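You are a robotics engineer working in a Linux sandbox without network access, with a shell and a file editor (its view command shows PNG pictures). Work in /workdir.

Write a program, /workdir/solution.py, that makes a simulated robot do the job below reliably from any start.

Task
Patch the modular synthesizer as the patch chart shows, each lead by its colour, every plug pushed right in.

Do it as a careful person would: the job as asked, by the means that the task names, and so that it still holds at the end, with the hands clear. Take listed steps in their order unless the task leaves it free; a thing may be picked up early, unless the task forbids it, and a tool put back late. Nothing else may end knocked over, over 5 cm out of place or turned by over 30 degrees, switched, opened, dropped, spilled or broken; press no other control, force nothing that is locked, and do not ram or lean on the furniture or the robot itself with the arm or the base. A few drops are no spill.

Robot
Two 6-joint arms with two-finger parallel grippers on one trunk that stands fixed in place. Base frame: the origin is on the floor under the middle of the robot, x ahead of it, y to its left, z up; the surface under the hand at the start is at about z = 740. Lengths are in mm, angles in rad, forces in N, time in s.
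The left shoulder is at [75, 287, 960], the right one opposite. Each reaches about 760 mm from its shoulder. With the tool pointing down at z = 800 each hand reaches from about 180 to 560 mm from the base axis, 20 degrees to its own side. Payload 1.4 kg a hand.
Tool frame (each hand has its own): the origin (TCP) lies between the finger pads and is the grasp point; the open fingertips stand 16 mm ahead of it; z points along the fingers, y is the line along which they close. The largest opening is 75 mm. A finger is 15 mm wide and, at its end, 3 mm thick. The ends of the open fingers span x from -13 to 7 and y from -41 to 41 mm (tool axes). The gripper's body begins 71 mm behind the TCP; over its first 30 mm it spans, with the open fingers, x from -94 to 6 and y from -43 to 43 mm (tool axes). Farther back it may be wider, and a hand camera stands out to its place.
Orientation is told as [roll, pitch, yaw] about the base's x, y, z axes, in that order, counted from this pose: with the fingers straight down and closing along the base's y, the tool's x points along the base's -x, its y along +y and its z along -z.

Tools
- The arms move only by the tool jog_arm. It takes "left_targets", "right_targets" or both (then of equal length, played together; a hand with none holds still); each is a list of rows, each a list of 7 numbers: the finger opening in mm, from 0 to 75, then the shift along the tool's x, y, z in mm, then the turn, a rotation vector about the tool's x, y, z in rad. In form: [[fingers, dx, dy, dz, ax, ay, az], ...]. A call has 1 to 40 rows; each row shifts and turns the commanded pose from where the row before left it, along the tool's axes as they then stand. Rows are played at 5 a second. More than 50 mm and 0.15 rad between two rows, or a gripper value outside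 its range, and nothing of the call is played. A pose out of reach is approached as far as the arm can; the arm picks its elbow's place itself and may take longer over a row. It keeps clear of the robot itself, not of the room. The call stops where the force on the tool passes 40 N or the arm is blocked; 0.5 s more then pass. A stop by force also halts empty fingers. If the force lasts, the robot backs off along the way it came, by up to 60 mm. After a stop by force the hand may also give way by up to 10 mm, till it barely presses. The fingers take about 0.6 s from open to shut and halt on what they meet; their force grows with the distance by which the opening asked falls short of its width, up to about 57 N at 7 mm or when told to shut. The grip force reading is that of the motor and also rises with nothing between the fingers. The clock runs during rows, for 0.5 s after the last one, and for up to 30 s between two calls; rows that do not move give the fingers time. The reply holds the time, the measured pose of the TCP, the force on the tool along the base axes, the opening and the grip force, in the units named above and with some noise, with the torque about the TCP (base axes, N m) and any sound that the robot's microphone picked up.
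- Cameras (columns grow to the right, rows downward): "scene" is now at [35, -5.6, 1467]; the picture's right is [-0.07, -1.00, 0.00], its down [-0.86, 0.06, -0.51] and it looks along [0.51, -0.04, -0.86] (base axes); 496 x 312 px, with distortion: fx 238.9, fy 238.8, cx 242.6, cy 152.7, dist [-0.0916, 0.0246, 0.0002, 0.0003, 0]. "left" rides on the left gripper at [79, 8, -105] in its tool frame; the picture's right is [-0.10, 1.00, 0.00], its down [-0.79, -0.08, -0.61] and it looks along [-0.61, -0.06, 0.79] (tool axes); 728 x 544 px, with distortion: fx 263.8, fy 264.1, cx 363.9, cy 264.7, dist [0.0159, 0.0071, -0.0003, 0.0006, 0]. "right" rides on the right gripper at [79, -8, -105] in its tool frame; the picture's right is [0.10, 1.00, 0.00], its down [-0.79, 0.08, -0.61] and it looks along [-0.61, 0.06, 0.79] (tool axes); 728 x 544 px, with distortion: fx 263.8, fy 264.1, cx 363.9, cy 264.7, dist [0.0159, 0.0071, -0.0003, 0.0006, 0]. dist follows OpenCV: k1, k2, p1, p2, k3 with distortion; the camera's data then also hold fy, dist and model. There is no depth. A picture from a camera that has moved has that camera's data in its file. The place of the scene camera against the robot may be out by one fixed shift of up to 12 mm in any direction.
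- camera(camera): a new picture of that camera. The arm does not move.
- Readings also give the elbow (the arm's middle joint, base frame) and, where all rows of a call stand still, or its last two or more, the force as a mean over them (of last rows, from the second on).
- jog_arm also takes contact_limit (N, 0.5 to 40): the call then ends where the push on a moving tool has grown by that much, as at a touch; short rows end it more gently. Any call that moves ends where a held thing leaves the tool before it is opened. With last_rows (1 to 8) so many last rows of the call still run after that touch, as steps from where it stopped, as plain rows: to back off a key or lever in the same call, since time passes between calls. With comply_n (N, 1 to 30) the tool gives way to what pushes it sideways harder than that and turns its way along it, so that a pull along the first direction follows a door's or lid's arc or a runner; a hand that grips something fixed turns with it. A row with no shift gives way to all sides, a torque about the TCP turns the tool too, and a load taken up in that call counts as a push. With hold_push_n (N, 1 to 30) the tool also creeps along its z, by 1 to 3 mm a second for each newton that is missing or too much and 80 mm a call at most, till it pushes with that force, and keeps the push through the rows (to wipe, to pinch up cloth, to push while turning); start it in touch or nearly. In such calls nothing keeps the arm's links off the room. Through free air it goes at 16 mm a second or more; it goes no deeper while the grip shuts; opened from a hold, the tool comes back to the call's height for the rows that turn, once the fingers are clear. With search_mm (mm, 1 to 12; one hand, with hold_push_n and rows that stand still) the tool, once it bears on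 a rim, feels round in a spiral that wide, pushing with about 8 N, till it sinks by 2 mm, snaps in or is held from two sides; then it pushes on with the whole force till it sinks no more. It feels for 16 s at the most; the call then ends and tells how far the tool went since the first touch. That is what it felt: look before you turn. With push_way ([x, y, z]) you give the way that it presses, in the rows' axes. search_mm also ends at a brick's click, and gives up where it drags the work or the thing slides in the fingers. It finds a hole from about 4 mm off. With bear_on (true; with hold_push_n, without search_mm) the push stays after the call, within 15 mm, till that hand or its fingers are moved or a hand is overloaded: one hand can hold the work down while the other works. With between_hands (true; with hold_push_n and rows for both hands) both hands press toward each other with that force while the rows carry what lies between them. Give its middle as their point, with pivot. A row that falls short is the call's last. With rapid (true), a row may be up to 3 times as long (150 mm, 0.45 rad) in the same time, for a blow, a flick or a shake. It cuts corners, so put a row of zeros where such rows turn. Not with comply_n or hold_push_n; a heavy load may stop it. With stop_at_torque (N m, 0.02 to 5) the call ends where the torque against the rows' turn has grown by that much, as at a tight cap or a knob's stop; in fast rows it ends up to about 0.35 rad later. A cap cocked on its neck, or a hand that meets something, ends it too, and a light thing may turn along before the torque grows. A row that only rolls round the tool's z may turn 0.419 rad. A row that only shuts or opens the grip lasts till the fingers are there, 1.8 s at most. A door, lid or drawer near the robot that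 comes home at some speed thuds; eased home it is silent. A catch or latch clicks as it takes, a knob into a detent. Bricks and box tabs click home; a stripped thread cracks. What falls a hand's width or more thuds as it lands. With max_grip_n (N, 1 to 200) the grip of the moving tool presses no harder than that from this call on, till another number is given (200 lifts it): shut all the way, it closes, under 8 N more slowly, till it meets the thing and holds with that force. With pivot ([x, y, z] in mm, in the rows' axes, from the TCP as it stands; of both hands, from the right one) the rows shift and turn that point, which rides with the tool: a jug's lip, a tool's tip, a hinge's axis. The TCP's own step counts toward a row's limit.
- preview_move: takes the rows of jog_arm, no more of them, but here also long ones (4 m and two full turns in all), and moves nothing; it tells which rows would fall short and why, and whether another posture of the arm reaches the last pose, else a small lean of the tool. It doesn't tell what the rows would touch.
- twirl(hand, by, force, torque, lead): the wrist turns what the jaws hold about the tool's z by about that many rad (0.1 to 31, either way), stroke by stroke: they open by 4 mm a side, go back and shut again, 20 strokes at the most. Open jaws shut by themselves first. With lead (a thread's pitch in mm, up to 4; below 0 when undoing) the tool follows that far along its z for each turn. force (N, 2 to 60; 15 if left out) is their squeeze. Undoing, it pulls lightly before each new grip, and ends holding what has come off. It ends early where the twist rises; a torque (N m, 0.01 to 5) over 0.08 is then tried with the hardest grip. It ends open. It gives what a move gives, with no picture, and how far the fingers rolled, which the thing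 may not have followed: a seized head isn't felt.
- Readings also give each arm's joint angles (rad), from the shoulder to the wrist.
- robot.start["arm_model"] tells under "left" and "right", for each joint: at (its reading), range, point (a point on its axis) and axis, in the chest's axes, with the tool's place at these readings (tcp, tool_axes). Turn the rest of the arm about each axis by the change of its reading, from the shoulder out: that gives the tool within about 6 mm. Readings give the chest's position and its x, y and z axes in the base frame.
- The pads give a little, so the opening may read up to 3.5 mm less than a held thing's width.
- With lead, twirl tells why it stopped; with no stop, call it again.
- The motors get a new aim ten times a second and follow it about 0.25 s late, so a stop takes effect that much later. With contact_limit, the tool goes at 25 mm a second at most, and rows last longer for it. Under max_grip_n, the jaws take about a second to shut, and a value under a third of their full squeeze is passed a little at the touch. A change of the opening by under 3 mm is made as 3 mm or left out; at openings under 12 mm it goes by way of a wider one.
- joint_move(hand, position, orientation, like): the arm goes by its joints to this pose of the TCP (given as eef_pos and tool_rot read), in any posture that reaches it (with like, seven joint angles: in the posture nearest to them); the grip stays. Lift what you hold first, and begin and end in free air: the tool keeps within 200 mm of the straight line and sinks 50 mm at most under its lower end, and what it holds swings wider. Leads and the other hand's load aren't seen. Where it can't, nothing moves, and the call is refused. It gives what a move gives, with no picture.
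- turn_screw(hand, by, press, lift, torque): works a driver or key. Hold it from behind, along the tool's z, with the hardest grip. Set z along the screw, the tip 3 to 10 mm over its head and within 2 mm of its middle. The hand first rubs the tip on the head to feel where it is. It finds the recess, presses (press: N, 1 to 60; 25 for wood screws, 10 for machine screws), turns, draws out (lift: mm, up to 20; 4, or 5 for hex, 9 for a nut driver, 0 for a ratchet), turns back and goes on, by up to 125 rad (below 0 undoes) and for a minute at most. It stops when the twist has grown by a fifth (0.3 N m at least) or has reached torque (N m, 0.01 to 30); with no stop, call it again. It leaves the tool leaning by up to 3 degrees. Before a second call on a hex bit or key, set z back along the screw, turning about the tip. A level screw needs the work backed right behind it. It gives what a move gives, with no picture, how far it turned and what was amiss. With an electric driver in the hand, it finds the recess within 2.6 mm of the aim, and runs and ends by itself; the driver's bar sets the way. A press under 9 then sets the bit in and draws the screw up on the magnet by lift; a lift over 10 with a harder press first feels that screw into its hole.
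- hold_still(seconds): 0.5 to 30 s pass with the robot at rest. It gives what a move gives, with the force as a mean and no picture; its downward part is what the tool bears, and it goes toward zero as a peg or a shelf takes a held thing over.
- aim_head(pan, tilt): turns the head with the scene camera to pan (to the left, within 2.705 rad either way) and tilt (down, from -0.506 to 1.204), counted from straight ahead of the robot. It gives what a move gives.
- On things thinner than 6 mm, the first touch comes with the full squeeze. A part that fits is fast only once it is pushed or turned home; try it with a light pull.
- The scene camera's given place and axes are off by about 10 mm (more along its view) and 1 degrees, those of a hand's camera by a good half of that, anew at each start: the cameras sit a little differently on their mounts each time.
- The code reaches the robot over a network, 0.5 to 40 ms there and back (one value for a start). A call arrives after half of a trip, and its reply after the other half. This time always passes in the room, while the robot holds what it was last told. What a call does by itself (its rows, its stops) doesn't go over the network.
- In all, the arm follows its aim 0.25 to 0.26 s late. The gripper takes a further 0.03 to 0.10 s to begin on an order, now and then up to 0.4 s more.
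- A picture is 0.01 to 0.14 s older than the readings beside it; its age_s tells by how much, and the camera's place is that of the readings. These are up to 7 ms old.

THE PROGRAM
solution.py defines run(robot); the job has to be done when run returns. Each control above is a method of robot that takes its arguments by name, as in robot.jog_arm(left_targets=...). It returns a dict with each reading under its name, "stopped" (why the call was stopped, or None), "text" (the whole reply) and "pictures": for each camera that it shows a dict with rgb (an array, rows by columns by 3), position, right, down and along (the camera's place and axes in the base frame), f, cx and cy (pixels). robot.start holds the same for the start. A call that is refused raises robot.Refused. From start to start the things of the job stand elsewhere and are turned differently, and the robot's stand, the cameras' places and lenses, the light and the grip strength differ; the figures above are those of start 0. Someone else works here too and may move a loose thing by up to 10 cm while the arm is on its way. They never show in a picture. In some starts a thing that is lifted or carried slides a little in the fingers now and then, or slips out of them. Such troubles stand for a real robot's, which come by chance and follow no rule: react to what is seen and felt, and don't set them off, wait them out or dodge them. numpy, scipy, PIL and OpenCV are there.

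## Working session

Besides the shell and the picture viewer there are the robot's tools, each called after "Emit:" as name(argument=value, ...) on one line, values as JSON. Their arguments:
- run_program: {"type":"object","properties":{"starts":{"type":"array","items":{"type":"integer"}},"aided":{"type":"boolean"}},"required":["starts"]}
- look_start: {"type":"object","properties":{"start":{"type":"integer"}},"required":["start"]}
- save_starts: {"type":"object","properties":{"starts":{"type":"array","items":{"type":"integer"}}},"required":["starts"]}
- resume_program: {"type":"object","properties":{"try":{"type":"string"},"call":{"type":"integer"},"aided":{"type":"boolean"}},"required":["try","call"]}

Start 0 reads:
time_s: 0.0
left_eef_pos: [251.9, 108.6, 1028.2]
left_tool_rot: [0.0, -0.007, -0.005]
left_wrist_force: [0.1, -0.1, 0.4]
left_ft_torque: [0.01, 0.0, 0.01]
left_finger_gap: 75.1
left_gripper_force: 0.1
left_joint angles: [0.684, 0.131, 0.0, 1.491, 1.513, 1.574, 0.679]
left_elbow: [102.2, 265.0, 1222.0]
right_eef_pos: [300.6, -137.5, 978.1]
right_tool_rot: [-0.003, 0.016, 0.005]
right_wrist_force: [-1.2, 0.4, -1.0]
right_ft_torque: [0.04, 0.02, 0.03]
right_finger_gap: 75.1
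right_gripper_force: 0.0
right_joint angles: [0.518, 0.227, 0.0, 1.583, 1.347, 1.567, 0.513]
right_elbow: [128.9, -261.0, 1217.0]
chest position: [0.1, 0.1, 960.1]
chest axes: [[1.0, -0.0004, 0.0], [0.0004, 1.0, 0.0], [0.0, 0.0, 1.0]]
head pan, tilt: [-0.07, 1.035]
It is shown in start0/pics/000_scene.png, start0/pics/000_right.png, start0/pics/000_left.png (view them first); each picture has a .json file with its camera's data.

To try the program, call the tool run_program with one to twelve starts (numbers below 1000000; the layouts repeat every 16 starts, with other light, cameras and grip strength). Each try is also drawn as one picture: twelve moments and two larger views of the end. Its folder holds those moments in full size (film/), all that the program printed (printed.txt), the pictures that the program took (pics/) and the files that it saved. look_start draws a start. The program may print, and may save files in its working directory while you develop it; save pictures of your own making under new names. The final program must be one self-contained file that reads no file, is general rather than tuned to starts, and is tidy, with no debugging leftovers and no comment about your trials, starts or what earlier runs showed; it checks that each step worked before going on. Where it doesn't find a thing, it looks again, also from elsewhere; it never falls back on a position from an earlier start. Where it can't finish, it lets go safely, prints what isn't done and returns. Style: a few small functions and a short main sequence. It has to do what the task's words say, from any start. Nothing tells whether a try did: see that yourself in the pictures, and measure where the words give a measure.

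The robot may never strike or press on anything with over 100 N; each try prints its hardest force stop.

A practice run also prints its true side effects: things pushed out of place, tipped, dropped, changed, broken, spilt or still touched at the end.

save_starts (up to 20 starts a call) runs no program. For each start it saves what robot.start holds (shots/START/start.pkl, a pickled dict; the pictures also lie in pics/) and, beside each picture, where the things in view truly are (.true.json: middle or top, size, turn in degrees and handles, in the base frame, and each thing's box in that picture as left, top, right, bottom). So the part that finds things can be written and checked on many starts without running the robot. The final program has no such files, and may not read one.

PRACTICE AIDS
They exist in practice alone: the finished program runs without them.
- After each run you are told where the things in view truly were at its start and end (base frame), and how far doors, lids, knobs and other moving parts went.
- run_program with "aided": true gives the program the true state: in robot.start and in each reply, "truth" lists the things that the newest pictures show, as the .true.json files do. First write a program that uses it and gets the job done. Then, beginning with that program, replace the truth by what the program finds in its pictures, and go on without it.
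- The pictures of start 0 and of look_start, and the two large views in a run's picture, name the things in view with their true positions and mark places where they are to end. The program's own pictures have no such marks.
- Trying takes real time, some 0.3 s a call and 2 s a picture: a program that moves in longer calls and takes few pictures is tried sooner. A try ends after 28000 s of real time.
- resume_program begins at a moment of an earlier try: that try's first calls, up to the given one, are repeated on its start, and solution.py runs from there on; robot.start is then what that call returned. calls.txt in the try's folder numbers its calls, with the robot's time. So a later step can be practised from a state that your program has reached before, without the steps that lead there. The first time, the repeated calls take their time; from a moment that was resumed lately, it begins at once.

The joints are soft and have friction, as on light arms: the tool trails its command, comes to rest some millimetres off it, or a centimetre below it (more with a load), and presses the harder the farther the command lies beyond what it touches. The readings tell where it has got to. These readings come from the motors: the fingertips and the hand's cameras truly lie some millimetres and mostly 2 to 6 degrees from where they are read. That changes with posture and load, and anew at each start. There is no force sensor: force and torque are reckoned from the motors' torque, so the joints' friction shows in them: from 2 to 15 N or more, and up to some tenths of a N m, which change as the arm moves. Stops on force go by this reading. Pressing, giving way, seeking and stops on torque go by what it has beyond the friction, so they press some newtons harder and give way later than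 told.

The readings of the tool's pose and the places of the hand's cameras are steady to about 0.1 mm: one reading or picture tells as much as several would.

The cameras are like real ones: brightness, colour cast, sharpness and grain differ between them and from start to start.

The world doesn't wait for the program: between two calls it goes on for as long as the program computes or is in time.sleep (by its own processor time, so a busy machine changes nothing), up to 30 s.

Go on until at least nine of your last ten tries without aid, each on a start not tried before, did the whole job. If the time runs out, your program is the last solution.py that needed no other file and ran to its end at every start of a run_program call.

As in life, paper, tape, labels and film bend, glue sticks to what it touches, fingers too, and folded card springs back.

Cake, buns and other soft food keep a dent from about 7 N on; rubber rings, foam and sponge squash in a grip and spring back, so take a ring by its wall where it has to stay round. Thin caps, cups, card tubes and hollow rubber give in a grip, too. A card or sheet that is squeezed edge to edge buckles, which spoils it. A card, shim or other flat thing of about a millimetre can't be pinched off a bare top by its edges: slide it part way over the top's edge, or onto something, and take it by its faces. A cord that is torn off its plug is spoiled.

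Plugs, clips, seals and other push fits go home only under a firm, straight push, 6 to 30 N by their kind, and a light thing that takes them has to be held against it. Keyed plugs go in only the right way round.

```bash
cd /workdir; ls -laR . | head -50; for f in start0/pics/*.json; do echo $f; cat $f; echo; done; nproc; free -g; python3 -c "import cv2, numpy, scipy, sys; print(cv2.__version__, numpy.__version__, scipy.__version__, sys.version)"
```

```text
.:
total 16
drwxr-xr-x  4 agent agent 4096 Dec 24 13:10 .
drwxr-xr-x 22 root  root  4096 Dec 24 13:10 ..
drwxr-xr-x  2 agent agent 4096 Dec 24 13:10 pics
drwxr-xr-x  3 agent agent 4096 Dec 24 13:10 start0

./pics:
total 8
drwxr-xr-x 2 agent agent 4096 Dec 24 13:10 .
drwxr-xr-x 4 agent agent 4096 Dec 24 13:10 ..

./start0:
total 12
drwxr-xr-x 3 agent agent 4096 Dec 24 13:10 .
drwxr-xr-x 4 agent agent 4096 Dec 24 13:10 ..
drwxr-xr-x 2 agent agent 4096 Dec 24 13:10 pics

./start0/pics:
total 1280
drwxr-xr-x 2 agent agent   4096 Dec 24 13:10 .
drwxr-xr-x 3 agent agent   4096 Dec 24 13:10 ..
-rw-r--r-- 1 agent agent    274 Jan  1  1970 000_left.json
-rw-r--r-- 1 agent agent 555109 Jan  1  1970 000_left.png
-rw-r--r-- 1 agent agent    276 Jan  1  1970 000_right.json
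-rw-r--r-- 1 agent agent 465655 Jan  1  1970 000_right.png
-rw-r--r-- 1 agent agent    269 Jan  1  1970 000_scene.json
-rw-r--r-- 1 agent agent 262235 Jan  1  1970 000_scene.png
start0/pics/000_left.json
{"position": [172.0, 116.7, 1131.6], "right": [0.1037, 0.9947, 0.0002], "down": [0.7823, -0.0817, 0.6176], "along": [0.6142, -0.064, -0.7865], "f": 263.8, "cx": 363.9, "cy": 264.7, "fy": 264.1, "dist": [0.0159, 0.0071, -0.0003, 0.0006, 0], "model": "radial", "age_s": 0.033}
start0/pics/000_right.json
{"position": [222.8, -144.5, 1084.1], "right": [-0.1017, 0.9948, -0.0035], "down": [0.7955, 0.0835, 0.6001], "along": [0.5973, 0.0582, -0.7999], "f": 263.8, "cx": 363.9, "cy": 264.7, "fy": 264.1, "dist": [0.0159, 0.0071, -0.0003, 0.0006, 0], "model": "radial", "age_s": 0.055}
start0/pics/000_scene.json
{"position": [35.0, -5.6, 1467.0], "right": [-0.0698, -0.9976, 0.0], "down": [-0.858, 0.06, -0.5101], "along": [0.5088, -0.0356, -0.8601], "f": 238.9, "cx": 242.6, "cy": 152.7, "fy": 238.8, "dist": [-0.0916, 0.0246, 0.0002, 0.0003, 0], "model": "radial", "age_s": 0.04}
2
               total        used        free      shared  buff/cache   available
Mem:               3           0           3           0           0           3
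Swap:              0           0           0
4.12.0 2.3.5 1.16.1 3.13.15 (main, Aug  5 2026, 12:25:43) [GCC 15.3.0]
```

View /workdir/start0/pics/000_scene.png

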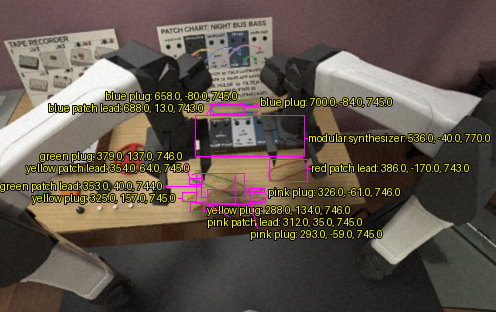

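View /workdir/start0/pics/000_right.png

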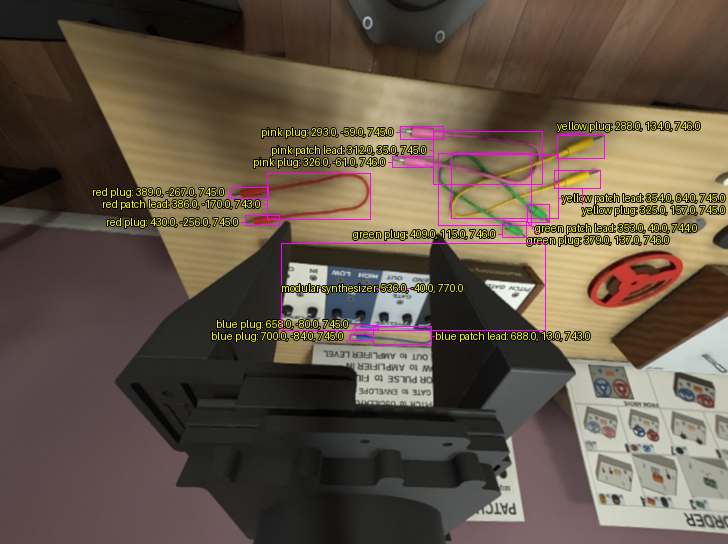

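View /workdir/start0/pics/000_left.png

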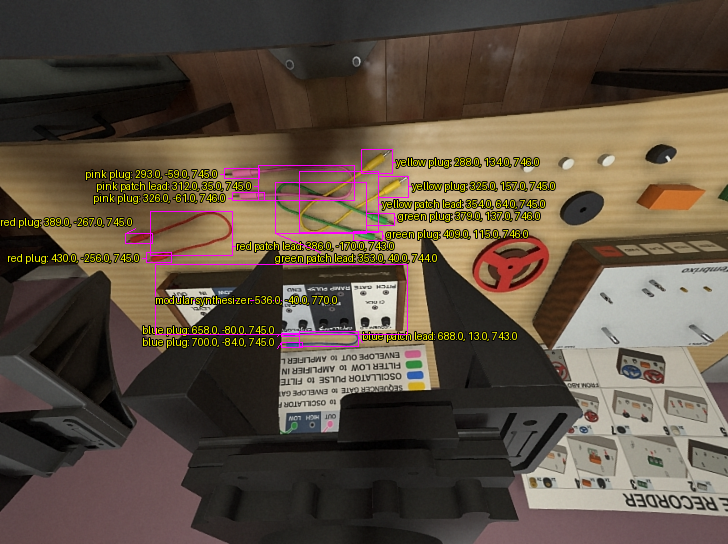

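Emit:
save_starts(starts=[0,1,2,3,4,5,6,7,8,9,10,11,12,13,14,15])

```text
shots/0: start.pkl, pics/000_scene.true.json, pics/000_right.true.json, pics/000_left.true.json
shots/1: start.pkl, pics/000_scene.true.json, pics/000_right.true.json, pics/000_left.true.json
shots/2: start.pkl, pics/000_scene.true.json, pics/000_right.true.json, pics/000_left.true.json
shots/3: start.pkl, pics/000_scene.true.json, pics/000_right.true.json, pics/000_left.true.json
shots/4: start.pkl, pics/000_scene.true.json, pics/000_right.true.json, pics/000_left.true.json
shots/5: start.pkl, pics/000_scene.true.json, pics/000_right.true.json, pics/000_left.true.json
shots/6: start.pkl, pics/000_scene.true.json, pics/000_right.true.json, pics/000_left.true.json
shots/7: start.pkl, pics/000_scene.true.json, pics/000_right.true.json, pics/000_left.true.json
shots/8: start.pkl, pics/000_scene.true.json, pics/000_right.true.json, pics/000_left.true.json
shots/9: start.pkl, pics/000_scene.true.json, pics/000_right.true.json, pics/000_left.true.json
shots/10: start.pkl, pics/000_scene.true.json, pics/000_right.true.json, pics/000_left.true.json
shots/11: start.pkl, pics/000_scene.true.json, pics/000_right.true.json, pics/000_left.true.json
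shots/12: start.pkl, pics/000_scene.true.json, pics/000_right.true.json, pics/000_left.true.json
shots/13: start.pkl, pics/000_scene.true.json, pics/000_right.true.json, pics/000_left.true.json
shots/14: start.pkl, pics/000_scene.true.json, pics/000_right.true.json, pics/000_left.true.json
shots/15: start.pkl, pics/000_scene.true.json, pics/000_right.true.json, pics/000_left.true.json
```

Emit:
look_start(start=1)

```text
time_s: 0.0
left_eef_pos: [283.1, 434.4, 1025.8]
left_tool_rot: [0.012, 0.0, 0.002]
left_wrist_force: [0.2, -0.3, 0.1]
left_ft_torque: [0.0, 0.03, -0.02]
left_finger_gap: 74.9
left_gripper_force: 0.0
left_joint angles: [-0.461, 0.112, 0.0, 1.524, 1.499, 1.581, -0.457]
left_elbow: [104.0, 322.1, 1222.1]
right_eef_pos: [292.9, -161.7, 978.0]
right_tool_rot: [-0.002, -0.009, 0.003]
right_wrist_force: [0.9, 0.4, -1.5]
right_ft_torque: [0.02, 0.01, -0.02]
right_finger_gap: 74.9
right_gripper_force: 0.1
right_joint angles: [0.466, 0.136, 0.0, 1.686, 1.312, 1.576, 0.464]
right_elbow: [110.0, -275.1, 1222.1]
chest position: [0.2, 0.1, 960.0]
chest axes: [[1.0, 0.0, 0.0], [0.0, 1.0, 0.0], [0.0, 0.0, 1.0]]
head pan, tilt: [-0.326, 1.148]
pictures: runs/002_start1/pics/000_scene.png, runs/002_start1/pics/000_right.png, runs/002_start1/pics/000_left.png
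```

```bash
cd /workdir; ls -R shots/0 runs; cat shots/0/pics/000_scene.true.json; echo; python3 -c "
import pickle
s=pickle.load(open('shots/0/start.pkl','rb'))
for k,v in s.items():
    if k=='pictures':
        for c,p in v.items(): print(c,{a:(b if a!='rgb' else b.shape) for a,b in p.items()})
    else: print(k,':',v)
"
```

```text
runs:
002_start1

runs/002_start1:
pics

runs/002_start1/pics:
000_left.json
000_left.png
000_right.json
000_right.png
000_scene.json
000_scene.png

shots/0:
pics
start.pkl

shots/0/pics:
000_left.json
000_left.png
000_left.true.json
000_right.json
000_right.png
000_right.true.json
000_scene.json
000_scene.png
000_scene.true.json
{"time_s": 0.0, "things": [{"name": "red patch lead", "centre": [386.0, -170.0, 743.0], "corners": [[383.0, -245.0, 745.0], [424.0, -234.0, 745.0], [387.0, -113.0, 742.0], [356.0, -120.0, 742.0]], "top_z": 745.0, "box": [269, 159, 307, 181]}, {"name": "red plug", "centre": [430.0, -256.0, 745.0], "size": [11.0, 11.0, 50.0], "yaw": -166.0, "tilt": 90, "foot_top_z": [740.0, 751.0]}, {"name": "red plug", "centre": [389.0, -267.0, 745.0], "size": [11.0, 11.0, 50.0], "yaw": -166.0, "tilt": 90, "foot_top_z": [740.0, 751.0]}, {"name": "yellow patch lead", "centre": [354.0, 64.0, 745.0], "corners": [[365.0, 10.0, 747.0], [396.0, 24.0, 743.0], [337.0, 137.0, 745.0], [300.0, 114.0, 747.0]], "top_z": 747.0, "box": [196, 173, 235, 203]}, {"name": "yellow plug", "centre": [288.0, 134.0, 746.0], "size": [11.0, 11.0, 50.0], "yaw": 31.0, "tilt": 86, "foot_top_z": [738.0, 754.0], "box": [190, 202, 203, 211]}, {"name": "yellow plug", "centre": [325.0, 157.0, 745.0], "size": [11.0, 11.0, 50.0], "yaw": 30.0, "tilt": 90, "foot_top_z": [739.0, 752.0], "box": [182, 192, 196, 201]}, {"name": "blue patch lead", "centre": [688.0, 13.0, 743.0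], "corners": [[702.0, -61.0, 745.0], [710.0, 68.0, 742.0], [676.0, 69.0, 742.0], [660.0, -57.0, 745.0]], "top_z": 745.0, "box": [210, 104, 244, 114]}, {"name": "blue plug", "centre": [700.0, -84.0, 745.0], "size": [11.0, 11.0, 50.0], "yaw": 175.0, "tilt": 90, "foot_top_z": [740.0, 751.0], "box": [244, 103, 256, 106]}, {"name": "blue plug", "centre": [658.0, -80.0, 745.0], "size": [11.0, 11.0, 50.0], "yaw": 175.0, "tilt": 90, "foot_top_z": [740.0, 751.0], "box": [244, 111, 257, 113]}, {"name": "green patch lead", "centre": [353.0, 40.0, 744.0], "corners": [[341.0, -21.0, 742.0], [400.0, 94.0, 747.0], [369.0, 116.0, 747.0], [313.0, -4.0, 742.0]], "top_z": 747.0, "box": [201, 173, 244, 197]}, {"name": "green plug", "centre": [379.0, 137.0, 746.0], "size": [11.0, 11.0, 50.0], "yaw": -26.0, "tilt": 87, "foot_top_z": [739.0, 753.0], "box": [189, 178, 202, 184]}, {"name": "green plug", "centre": [409.0, 115.0, 746.0], "size": [11.0, 11.0, 50.0], "yaw": -23.0, "tilt": 87, "foot_top_z": [739.0, 753.0]}, {"name": "pink patch lead", "centre": [312.0, 35.0, 745.0], "corners": [[326.0, -38.0, 747.0], [332.0, 91.0, 748.0], [302.0, 94.0, 742.0], [292.0, -36.0, 745.0]], "top_z": 750.0, "box": [207, 189, 250, 204]}, {"name": "pink plug", "centre": [326.0, -61.0, 746.0], "size": [11.0, 11.0, 50.0], "yaw": 179.0, "tilt": 87, "foot_top_z": [738.0, 754.0], "box": [249, 188, 264, 192]}, {"name": "pink plug", "centre": [293.0, -59.0, 745.0], "size": [11.0, 11.0, 50.0], "yaw": -178.0, "tilt": 90, "foot_top_z": [739.0, 752.0], "box": [250, 197, 265, 202]}, {"name": "modular synthesizer", "centre": [536.0, -40.0, 770.0], "size": [430.0, 136.0, 61.0], "yaw": -91.0, "tilt": 0, "foot_top_z": [740.0, 801.0], "box": [195, 115, 304, 156]}]}
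stopped : None
text : time_s: 0.0
left_eef_pos: [251.9, 108.6, 1028.2]
left_tool_rot: [0.0, -0.007, -0.005]
left_wrist_force: [0.1, -0.1, 0.4]
left_ft_torque: [0.01, 0.0, 0.01]
left_finger_gap: 75.1
left_gripper_force: 0.1
left_joint angles: [0.684, 0.131, 0.0, 1.491, 1.513, 1.574, 0.679]
left_elbow: [102.2, 265.0, 1222.0]
right_eef_pos: [300.6, -137.5, 978.1]
right_tool_rot: [-0.003, 0.016, 0.005]
right_wrist_force: [-1.2, 0.4, -1.0]
right_ft_torque: [0.04, 0.02, 0.03]
right_finger_gap: 75.1
right_gripper_force: 0.0
right_joint angles: [0.518, 0.227, 0.0, 1.583, 1.347, 1.567, 0.513]
right_elbow: [128.9, -261.0, 1217.0]
chest position: [0.1, 0.1, 960.1]
chest axes: [[1.0, -0.0004, 0.0], [0.0004, 1.0, 0.0], [0.0, 0.0, 1.0]]
head pan, tilt: [-0.07, 1.035]
time_s : 0.0
left_eef_pos : [251.9, 108.6, 1028.2]
left_tool_rot : [0.0, -0.007, -0.005]
left_wrist_force : [0.1, -0.1, 0.4]
left_ft_torque : [0.01, 0.0, 0.01]
left_finger_gap : 75.1
left_gripper_force : 0.1
left_joint angles : [0.684, 0.131, 0.0, 1.491, 1.513, 1.574, 0.679]
left_elbow : [102.2, 265.0, 1222.0]
right_eef_pos : [300.6, -137.5, 978.1]
right_tool_rot : [-0.003, 0.016, 0.005]
right_wrist_force : [-1.2, 0.4, -1.0]
right_ft_torque : [0.04, 0.02, 0.03]
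right_finger_gap : 75.1
right_gripper_force : 0.0
right_joint angles : [0.518, 0.227, 0.0, 1.583, 1.347, 1.567, 0.513]
right_elbow : [128.9, -261.0, 1217.0]
chest position : [0.1, 0.1, 960.1]
chest axes : [[1.0, -0.0004, 0.0], [0.0004, 1.0, 0.0], [0.0, 0.0, 1.0]]
head pan, tilt : [-0.07, 1.035]
scene {'position': array([  35. ,   -5.6, 1467. ]), 'right': array([-0.0698, -0.9976,  0.    ]), 'down': array([-0.858 ,  0.06  , -0.5101]), 'along': array([ 0.5088, -0.0356, -0.8601]), 'f': 238.9, 'cx': 242.6, 'cy': 152.7, 'fy': 238.8, 'dist': array([-0.0916,  0.0246,  0.0002,  0.0003,  0.    ]), 'model': 'radial', 'age_s': 0.04, 'rgb': (312, 496, 3)}
right {'position': array([ 222.8, -144.5, 1084.1]), 'right': array([-0.1017,  0.9948, -0.0035]), 'down': array([0.7955, 0.0835, 0.6001]), 'along': array([ 0.5973,  0.0582, -0.7999]), 'f': 263.8, 'cx': 363.9, 'cy': 264.7, 'fy': 264.1, 'dist': array([ 0.0159,  0.0071, -0.0003,  0.0006,  0.    ]), 'model': 'radial', 'age_s': 0.055, 'rgb': (544, 728, 3)}
left {'position': array([ 172. ,  116.7, 1131.6]), 'right': array([1.037e-01, 9.947e-01, 2.000e-04]), 'down': array([ 0.7823, -0.0817,  0.6176]), 'along': array([ 0.6142, -0.064 , -0.7865]), 'f': 263.8, 'cx': 363.9, 'cy': 264.7, 'fy': 264.1, 'dist': array([ 0.0159,  0.0071, -0.0003,  0.0006,  0.    ]), 'model': 'radial', 'age_s': 0.033, 'rgb': (544, 728, 3)}
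arm_model : {'left': {'at': [0.68452, 0.13177, 0.0, 1.49121, 1.51355, 1.57481, 0.67911], 'range': [[-2.58309, 3.01942], [-1.53589, 2.05949], [0.0, 0.0], [0.03491, 3.05433], [-1.53589, 1.53589], [0.03491, 3.10669], [-2.05949, 2.05949]], 'point': [[60.0, 300.0, -40.9], [75.5, 287.3, 0.0], [75.5, 287.3, 0.0], [102.3, 265.4, 261.7], [294.3, 108.7, 308.9], [325.2, 83.5, 235.1], [294.8, 108.5, 199.6]], 'axis': [[0.0, 0.0, -1.0], [0.6323, 0.7747, 0.0], [0.0, 0.0, 0.0], [0.6323, 0.7747, 0.0], [0.6323, 0.7747, 0.0], [0.7747, -0.6323, 0.0052], [-0.0066, 0.0002, 1.0]], 'slides': [False, False, False, False, False, False, False], 'tcp': [251.7, 108.7, 68.3], 'tool_axes': [[-1.0, 0.0054, -0.0066], [0.0054, 1.0, -0.0001], [0.0066, -0.0002, -1.0]]}, 'right': {'at': [0.51836, 0.22619, 0.0, 1.58301, 1.34739, 1.56731, 0.51313], 'range': [[-2.58309, 3.01942], [-1.53589, 2.05949], [0.0, 0.0], [0.03491, 3.05433], [-1.53589, 1.53589], [0.03491, 3.10669], [-2.05949, 2.05949]], 'point': [[60.0, -300.0, -40.9], [77.4, -290.1, 0.0], [77.4, -290.1, 0.0], [128.8, -260.7, 257.3], [347.9, -135.8, 257.7], [381.3, -116.8, 183.1], [346.4, -136.5, 148.4]], 'axis': [[0.0, 0.0, 1.0], [-0.4954, 0.8686, 0.0], [0.0, 0.0, 0.0], [-0.4954, 0.8686, 0.0], [-0.4954, 0.8686, 0.0], [-0.8686, -0.4954, 0.015], [-0.0148, -0.0044, -0.9999]], 'slides': [False, False, False, False, False, False, False], 'tcp': [300.5, -137.3, 18.1], 'tool_axes': [[-0.9999, -0.0052, 0.0148], [-0.0053, 1.0, -0.0043], [-0.0148, -0.0044, -0.9999]]}}
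```

```bash
cd /workdir; mkdir -p v; python3 -c "
import cv2,numpy as np
ims=[cv2.imread(f'shots/{i}/pics/000_scene.png') for i in range(16)]
print([i.shape for i in ims])
g=np.vstack([np.hstack(ims[r*4:r*4+4]) for r in range(4)])
cv2.imwrite('v/scenes.png',g)
"
```

```text
[(312, 496, 3), (312, 496, 3), (312, 496, 3), (312, 496, 3), (312, 496, 3), (312, 496, 3), (312, 496, 3), (312, 496, 3), (312, 496, 3), (312, 496, 3), (312, 496, 3), (312, 496, 3), (312, 496, 3), (312, 496, 3), (312, 496, 3), (312, 496, 3)]
```

View /workdir/v/scenes.png

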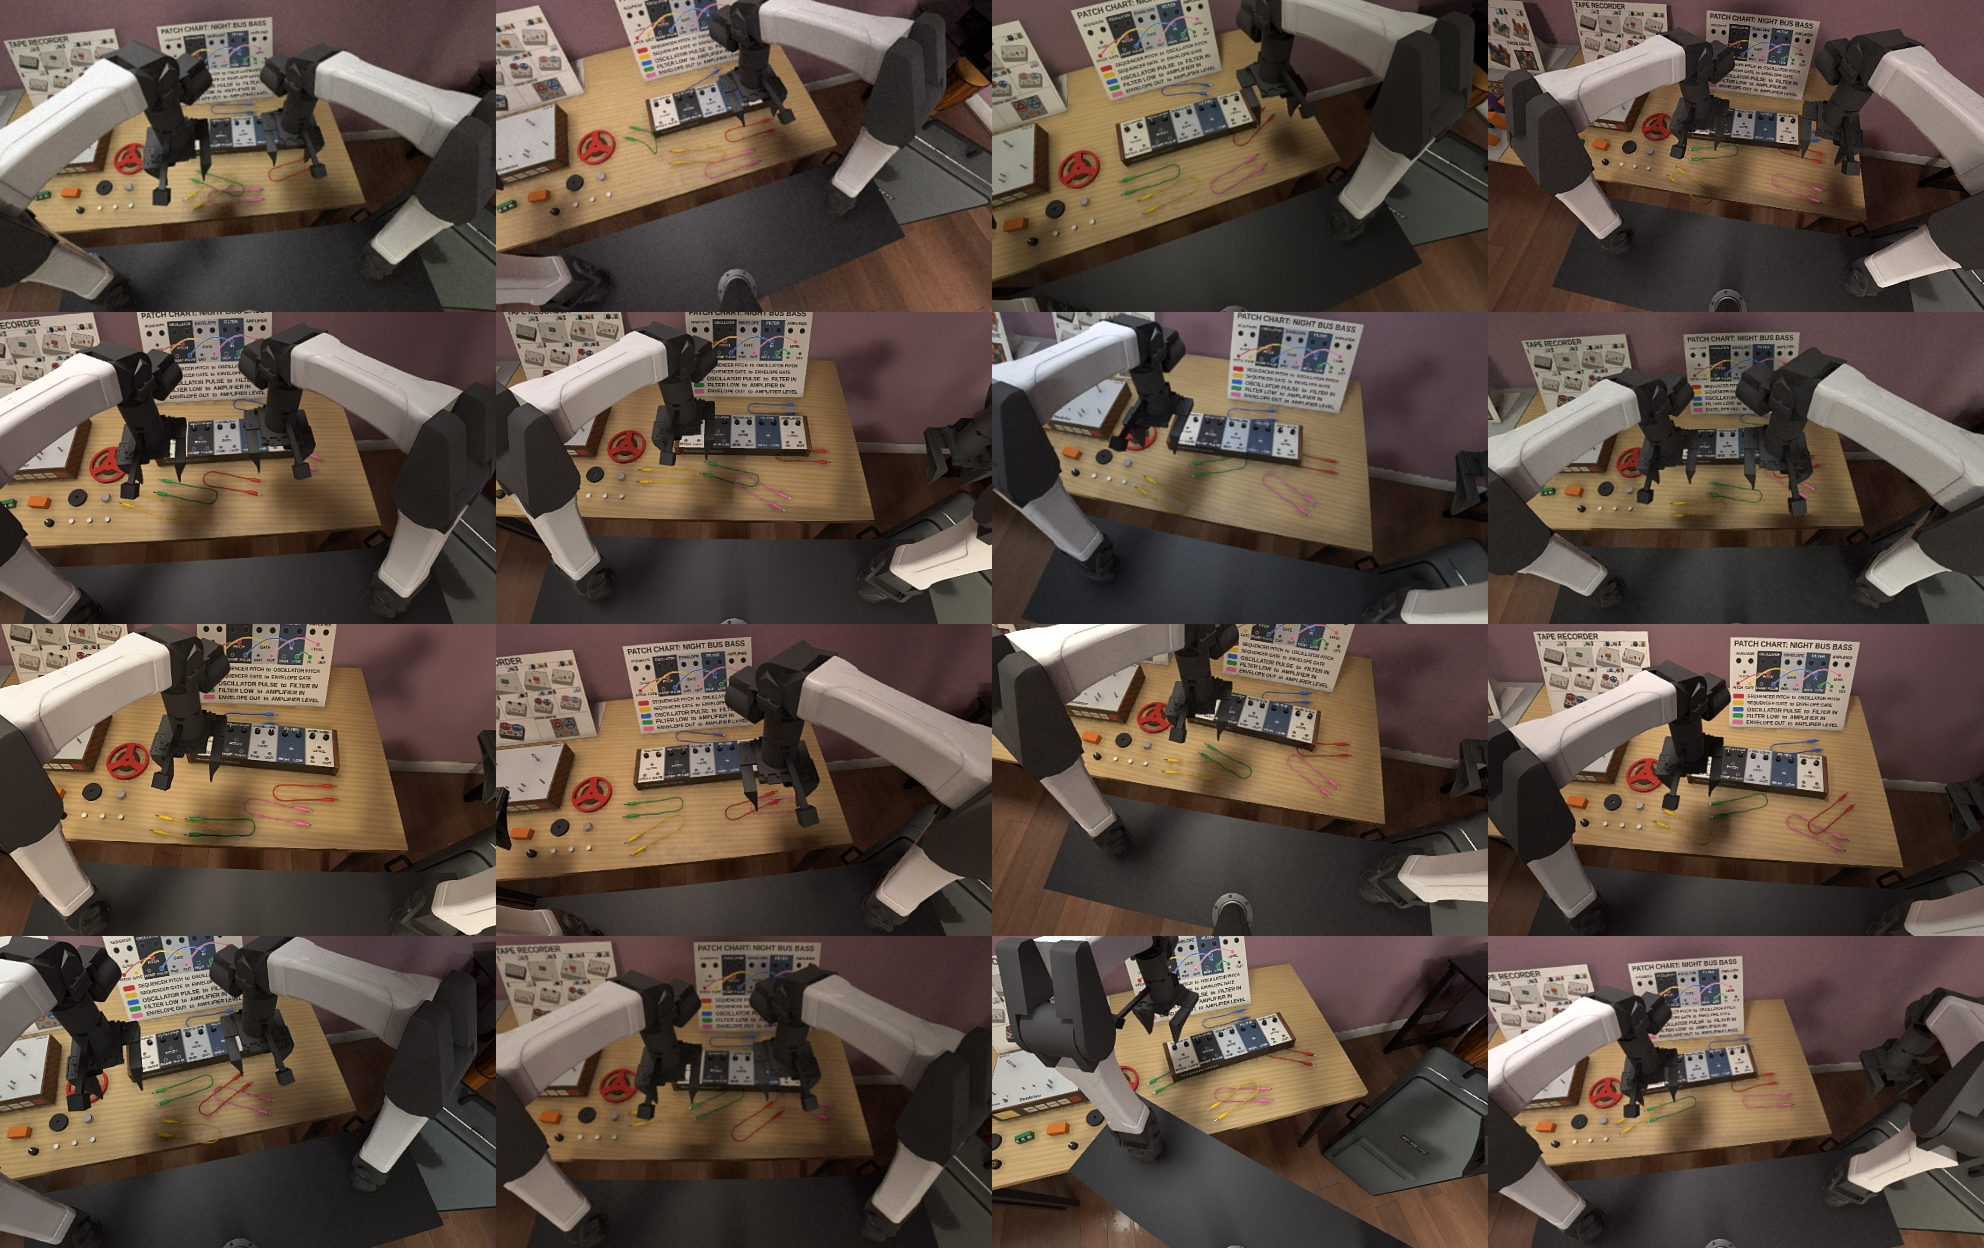

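```bash
cd /workdir; python3 -c "
import json,pickle
for i in range(16):
    s=pickle.load(open(f'shots/{i}/start.pkl','rb'))
    print('start',i,'L',s['left_eef_pos'],s['left_tool_rot'],'R',s['right_eef_pos'],s['right_tool_rot'],s['head pan, tilt'], s['chest position'])
    T={}
    for c in ['scene','left','right']:
        for t in json.load(open(f'shots/{i}/pics/000_{c}.true.json'))['things']:
            T[(t['name'],tuple(t['centre']))]=t
    for k,t in sorted(T.items()):
        if 'lead' in t['name']: continue
        print('   ',t['name'],t['centre'],t.get('yaw'),t.get('tilt'), t.get('size') if 'plug' not in t['name'] else '')
"
```

```text
start 0 L [251.9, 108.6, 1028.2] [0.0, -0.007, -0.005] R [300.6, -137.5, 978.1] [-0.003, 0.016, 0.005] [-0.07, 1.035] [0.1, 0.1, 960.1]
    blue plug [658.0, -80.0, 745.0] 175.0 90 
    blue plug [700.0, -84.0, 745.0] 175.0 90 
    green plug [379.0, 137.0, 746.0] -26.0 87 
    green plug [409.0, 115.0, 746.0] -23.0 87 
    modular synthesizer [536.0, -40.0, 770.0] -91.0 0 [430.0, 136.0, 61.0]
    pink plug [293.0, -59.0, 745.0] -178.0 90 
    pink plug [326.0, -61.0, 746.0] 179.0 87 
    red plug [389.0, -267.0, 745.0] -166.0 90 
    red plug [430.0, -256.0, 745.0] -166.0 90 
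    yellow plug [288.0, 134.0, 746.0] 31.0 86 
    yellow plug [325.0, 157.0, 745.0] 30.0 90 
start 1 L [283.1, 434.4, 1025.8] [0.012, 0.0, 0.002] R [292.9, -161.7, 978.0] [-0.002, -0.009, 0.003] [-0.326, 1.148] [0.2, 0.1, 960.0]
    blue plug [639.0, -175.0, 745.0] -158.0 90 
    blue plug [678.0, -160.0, 745.0] -158.0 90 
    green plug [487.0, 208.0, 745.0] -32.0 90 
    green plug [522.0, 185.0, 745.0] -32.0 90 
    pink plug [270.0, -165.0, 745.0] -178.0 90 
    pink plug [312.0, -164.0, 745.0] -177.0 90 
    red plug [364.0, -261.0, 745.0] 178.0 90 
    red plug [406.0, -262.0, 745.0] 178.0 90 
    speed knob [308.0, 465.0, 748.0] -40.0 0 [22.0, 22.0, 16.0]
    yellow plug [348.0, 73.0, 745.0] -14.0 90 
    yellow plug [389.0, 63.0, 745.0] -14.0 90 
start 2 L [278.2, 436.5, 977.2] [0.007, 0.007, -0.002] R [323.7, -227.2, 977.9] [-0.002, -0.007, 0.0] [-0.34, 1.105] [-0.1, 0.1, 960.1]
    blue plug [642.0, -132.0, 745.0] 152.0 90 
    blue plug [679.0, -151.0, 745.0] 152.0 90 
    green plug [362.0, 183.0, 745.0] 0.0 90 
    green plug [404.0, 183.0, 745.0] 0.0 90 
    pink plug [304.0, -209.0, 745.0] -167.0 90 
    pink plug [345.0, -199.0, 745.0] -167.0 90 
    red plug [465.0, -315.0, 745.0] -152.0 90 
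    red plug [503.0, -296.0, 745.0] -152.0 90 
    speed knob [308.0, 465.0, 748.0] -40.0 0 [22.0, 22.0, 16.0]
    yellow plug [289.0, 134.0, 745.0] 7.0 90 
    yellow plug [330.0, 139.0, 745.0] 7.0 90 
start 3 L [308.3, 130.1, 978.0] [0.004, -0.009, -0.007] R [296.3, -156.1, 1016.4] [-0.002, -0.009, 0.002] [0.168, 1.077] [0.1, -0.1, 959.9]
    blue plug [523.0, -242.0, 745.0] -164.0 90 
    blue plug [560.0, -230.0, 745.0] -163.0 90 
    green plug [373.0, 192.0, 745.0] 16.0 90 
    green plug [413.0, 204.0, 745.0] 16.0 90 
    modular synthesizer [525.0, 36.0, 771.0] -88.0 0 [430.0, 136.0, 61.0]
    pink plug [288.0, -238.0, 745.0] 167.0 90 
    pink plug [329.0, -248.0, 745.0] 167.0 90 
    red plug [434.0, -250.0, 745.0] 171.0 90 
    red plug [468.0, -257.0, 746.0] 167.0 90 
    yellow plug [288.0, 253.0, 745.0] -29.0 90 
    yellow plug [325.0, 232.0, 745.0] -29.0 90 
start 4 L [306.2, 134.2, 978.3] [0.0, -0.007, -0.005] R [316.9, -101.5, 978.5] [0.007, -0.002, 0.005] [-0.077, 1.04] [-0.2, -0.1, 960.0]
    blue plug [683.0, -184.0, 745.0] 155.0 90 
    green plug [381.0, 200.0, 745.0] -15.0 90 
    green plug [421.0, 189.0, 745.0] -15.0 90 
    modular synthesizer [539.0, 2.0, 770.0] -90.0 0 [430.0, 136.0, 61.0]
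    pink plug [434.0, -248.0, 745.0] 146.0 90 
    pink plug [469.0, -271.0, 745.0] 146.0 90 
    red plug [365.0, -65.0, 745.0] 164.0 90 
    red plug [405.0, -77.0, 745.0] 163.0 90 
    roller cap [310.0, 346.0, 746.0] -90.0 0 [14.0, 14.0, 12.0]
    yellow plug [352.0, 299.0, 745.0] -20.0 90 
    yellow plug [391.0, 284.0, 745.0] -20.0 90 
start 5 L [316.6, 101.5, 978.8] [-0.012, 0.0, -0.007] R [260.7, -465.3, 976.5] [-0.012, 0.005, -0.003] [0.005, 1.054] [0.1, -0.1, 960.0]
    blue plug [639.0, -196.0, 745.0] 179.0 90 
    blue plug [681.0, -197.0, 745.0] 179.0 90 
    green plug [387.0, 94.0, 745.0] -15.0 90 
    green plug [428.0, 82.0, 745.0] -15.0 90 
    modular synthesizer [525.0, -19.0, 770.0] -90.0 0 [430.0, 136.0, 61.0]
    pink plug [285.0, -122.0, 745.0] 151.0 90 
    pink plug [321.0, -142.0, 745.0] 152.0 90 
    red plug [439.0, -279.0, 745.0] 176.0 90 
    red plug [481.0, -282.0, 745.0] 176.0 90 
    yellow plug [361.0, 286.0, 745.0] 3.0 90 
    yellow plug [403.0, 289.0, 745.0] 3.0 90 
start 6 L [322.8, 230.0, 978.0] [0.005, -0.008, 0.0] R [282.0, -436.3, 1008.6] [-0.016, -0.002, -0.003] [0.197, 1.045] [-0.0, 0.1, 960.2]
    blue plug [647.0, -21.0, 745.0] -172.0 90 
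    blue plug [688.0, -16.0, 745.0] -172.0 90 
    green plug [381.0, 179.0, 745.0] 22.0 90 
    green plug [420.0, 195.0, 745.0] 22.0 90 
    pink plug [327.0, -155.0, 745.0] 153.0 90 
    pink plug [365.0, -175.0, 745.0] 153.0 90 
    red plug [476.0, -233.0, 745.0] 179.0 90 
    red plug [518.0, -236.0, 745.0] 177.0 90 
    roller cap [310.0, 396.0, 746.0] -90.0 0 [14.0, 14.0, 12.0]
    yellow plug [295.0, 336.0, 745.0] -20.0 90 
    yellow plug [335.0, 322.0, 745.0] -20.0 90 
start 7 L [296.4, 151.1, 977.8] [-0.007, 0.004, -0.003] R [260.2, -85.8, 1026.0] [-0.002, -0.005, 0.005] [0.016, 1.026] [-0.1, -0.1, 959.9]
    blue plug [688.0, -189.0, 745.0] 169.0 90 
    green plug [359.0, 73.0, 745.0] -11.0 90 
    green plug [400.0, 64.0, 745.0] -11.0 90 
    pink plug [352.0, -228.0, 745.0] 144.0 90 
    pink plug [384.0, -251.0, 746.0] 147.0 88 
    red plug [463.0, -293.0, 745.0] -163.0 90 
    red plug [503.0, -280.0, 745.0] -163.0 90 
    reel nut [375.0, 360.0, 748.0] -90.0 0 [26.0, 26.0, 16.0]
    roller cap [310.0, 346.0, 746.0] -90.0 0 [14.0, 14.0, 12.0]
    yellow plug [287.0, 186.0, 745.0] 4.0 90 
    yellow plug [329.0, 189.0, 745.0] 4.0 90 
start 8 L [312.6, 115.4, 978.7] [-0.011, -0.003, -0.005] R [258.9, -463.6, 1021.0] [-0.012, 0.0, -0.002] [0.028, 1.051] [0.1, -0.1, 960.0]
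    blue plug [644.0, -59.0, 745.0] -180.0 90 
    blue plug [686.0, -59.0, 745.0] -180.0 90 
    green plug [270.0, 145.0, 746.0] 1.0 87 
    green plug [313.0, 149.0, 745.0] 1.0 90 
    pink plug [310.0, -136.0, 745.0] 169.0 90 
    pink plug [351.0, -144.0, 745.0] 169.0 90 
    red plug [382.0, -218.0, 745.0] -179.0 90 
    red plug [424.0, -218.0, 745.0] -179.0 90 
    roller cap [310.0, 346.0, 746.0] -90.0 0 [14.0, 14.0, 12.0]
    yellow plug [274.0, 238.0, 745.0] -11.0 90 
    yellow plug [315.0, 230.0, 745.0] -11.0 90 
start 9 L [244.9, 484.6, 976.1] [0.014, -0.002, 0.001] R [256.7, -95.2, 1029.7] [0.004, -0.005, 0.002] [-0.103, 0.991] [-0.0, 0.1, 960.0]
    blue plug [692.0, -8.0, 745.0] 166.0 90 
    green plug [400.0, 284.0, 745.0] 2.0 90 
    green plug [442.0, 286.0, 745.0] 2.0 90 
    pink plug [365.0, -238.0, 745.0] -180.0 90 
    pink plug [407.0, -239.0, 745.0] 179.0 90 
    red plug [399.0, -156.0, 746.0] -163.0 87 
    red plug [431.0, -151.0, 745.0] -164.0 90 
    roller cap [310.0, 448.0, 746.0] -90.0 0 [14.0, 14.0, 12.0]
    roller cap [310.0, 500.0, 746.0] -90.0 0 [14.0, 14.0, 12.0]
    yellow plug [288.0, 253.0, 745.0] 27.0 90 
    yellow plug [326.0, 273.0, 745.0] 27.0 90 
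start 10 L [306.9, 132.2, 978.0] [-0.004, -0.007, -0.003] R [265.5, -461.9, 976.3] [-0.012, 0.0, -0.005] [0.162, 1.178] [0.2, -0.2, 960.2]
    blue plug [649.0, -147.0, 745.0] -171.0 90 
    blue plug [691.0, -141.0, 745.0] -171.0 90 
    green plug [373.0, 168.0, 745.0] -20.0 90 
    green plug [407.0, 154.0, 745.0] -23.0 90 
    pink plug [311.0, -224.0, 745.0] 148.0 90 
    pink plug [347.0, -247.0, 745.0] 148.0 90 
    red plug [453.0, -284.0, 745.0] -170.0 90 
    red plug [494.0, -276.0, 745.0] -171.0 90 
    roller cap [310.0, 346.0, 746.0] -90.0 0 [14.0, 14.0, 12.0]
    yellow plug [296.0, 264.0, 745.0] 4.0 90 
    yellow plug [338.0, 267.0, 745.0] 4.0 90 
start 11 L [315.8, 111.0, 978.5] [0.0, -0.011, -0.007] R [243.7, -485.4, 976.0] [-0.012, -0.002, -0.003] [0.073, 1.009] [0.1, 0.0, 960.2]
    blue plug [635.0, -249.0, 745.0] -168.0 90 
    blue plug [676.0, -240.0, 745.0] -168.0 90 
    green plug [364.0, 70.0, 745.0] 17.0 90 
    green plug [404.0, 83.0, 745.0] 17.0 90 
    pink plug [290.0, -275.0, 745.0] 159.0 90 
    pink plug [321.0, -289.0, 745.0] 158.0 90 
    red plug [418.0, -331.0, 745.0] -140.0 90 
    red plug [454.0, -313.0, 745.0] -138.0 90 
    roller cap [310.0, 296.0, 746.0] -90.0 0 [14.0, 14.0, 12.0]
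    yellow plug [325.0, 235.0, 745.0] -20.0 90 
    yellow plug [364.0, 221.0, 745.0] -20.0 90 
start 12 L [293.0, 158.7, 1020.4] [-0.009, -0.002, -0.003] R [310.2, -120.2, 977.8] [0.005, 0.002, 0.003] [-0.202, 1.094] [-0.1, 0.0, 960.1]
    blue plug [689.0, -116.0, 745.0] -179.0 90 
    green plug [383.0, 141.0, 745.0] 10.0 90 
    green plug [425.0, 149.0, 745.0] 10.0 90 
    modular synthesizer [545.0, 15.0, 770.0] -87.0 0 [430.0, 136.0, 61.0]
    pink plug [296.0, -140.0, 745.0] 152.0 90 
    pink plug [334.0, -159.0, 745.0] 151.0 90 
    red plug [387.0, -109.0, 746.0] -153.0 87 
    red plug [425.0, -89.0, 746.0] -151.0 87 
    roller cap [310.0, 346.0, 746.0] -90.0 0 [14.0, 14.0, 12.0]
    yellow plug [286.0, 150.0, 745.0] -19.0 90 
    yellow plug [326.0, 136.0, 745.0] -19.0 90 
start 13 L [307.2, 128.1, 978.2] [-0.009, -0.002, -0.007] R [314.9, -112.8, 978.6] [-0.002, -0.009, 0.006] [-0.016, 1.021] [-0.3, -0.1, 960.1]
    blue plug [653.0, -79.0, 745.0] -180.0 90 
    blue plug [695.0, -79.0, 745.0] -180.0 90 
    green plug [374.0, 98.0, 745.0] 27.0 90 
    green plug [411.0, 117.0, 745.0] 27.0 90 
    modular synthesizer [525.0, -30.0, 770.0] -92.0 0 [430.0, 136.0, 61.0]
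    pink plug [366.0, -283.0, 745.0] 162.0 90 
    pink plug [406.0, -297.0, 745.0] 162.0 90 
    red plug [379.0, -141.0, 745.0] -145.0 90 
    red plug [414.0, -117.0, 745.0] -145.0 90 
    yellow plug [351.0, 287.0, 745.0] 13.0 90 
    yellow plug [392.0, 296.0, 745.0] 13.0 90 
start 14 L [292.7, 403.4, 977.5] [-0.005, -0.007, 0.002] R [316.1, -346.4, 974.8] [-0.007, 0.007, -0.005] [0.515, 1.066] [0.0, 0.1, 959.8]
    blue plug [644.0, 353.0, 745.0] -131.0 90 
    blue plug [671.0, 385.0, 745.0] -131.0 90 
    green plug [232.0, 441.0, 745.0] 62.0 90 
    green plug [248.0, 479.0, 745.0] 66.0 90 
    modular synthesizer [487.0, 326.0, 770.0] -40.0 0 [430.0, 136.0, 61.0]
    pink plug [371.0, 130.0, 745.0] -150.0 90 
    pink plug [407.0, 151.0, 745.0] -150.0 90 
    red plug [568.0, 64.0, 745.0] -167.0 90 
    red plug [609.0, 74.0, 745.0] -165.0 90 
    yellow plug [255.0, 221.0, 745.0] 64.0 90 
    yellow plug [273.0, 259.0, 746.0] 64.0 89 
start 15 L [312.3, 114.8, 978.6] [-0.01, 0.0, -0.007] R [264.0, -461.2, 976.3] [-0.009, 0.004, -0.002] [-0.129, 1.042] [-0.1, -0.0, 960.1]
    green plug [362.0, 192.0, 745.0] 15.0 90 
    green plug [405.0, 202.0, 746.0] 14.0 87 
    modular synthesizer [541.0, 29.0, 770.0] -86.0 0 [430.0, 136.0, 61.0]
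    pink plug [368.0, -281.0, 745.0] 177.0 90 
    pink plug [409.0, -284.0, 745.0] 177.0 90 
    red plug [461.0, -247.0, 745.0] -179.0 90 
    red plug [503.0, -247.0, 745.0] -179.0 90 
    reel nut [375.0, 360.0, 748.0] -90.0 0 [26.0, 26.0, 16.0]
    roller cap [310.0, 346.0, 746.0] -90.0 0 [14.0, 14.0, 12.0]
    yellow plug [334.0, 281.0, 745.0] 32.0 90 
    yellow plug [369.0, 304.0, 745.0] 32.0 90 
```

```bash
cd /workdir; python3 -c "
import cv2,numpy as np
ims=[]
for i in [1,2,6,11]:
    a=cv2.imread(f'shots/{i}/pics/000_scene.png')
    ims.append(cv2.resize(a,None,fx=2,fy=2,interpolation=cv2.INTER_CUBIC))
g=np.vstack([np.hstack(ims[r*2:r*2+2]) for r in range(2)])
cv2.imwrite('v/a.png',g)
"
```

```text
(no output)
```

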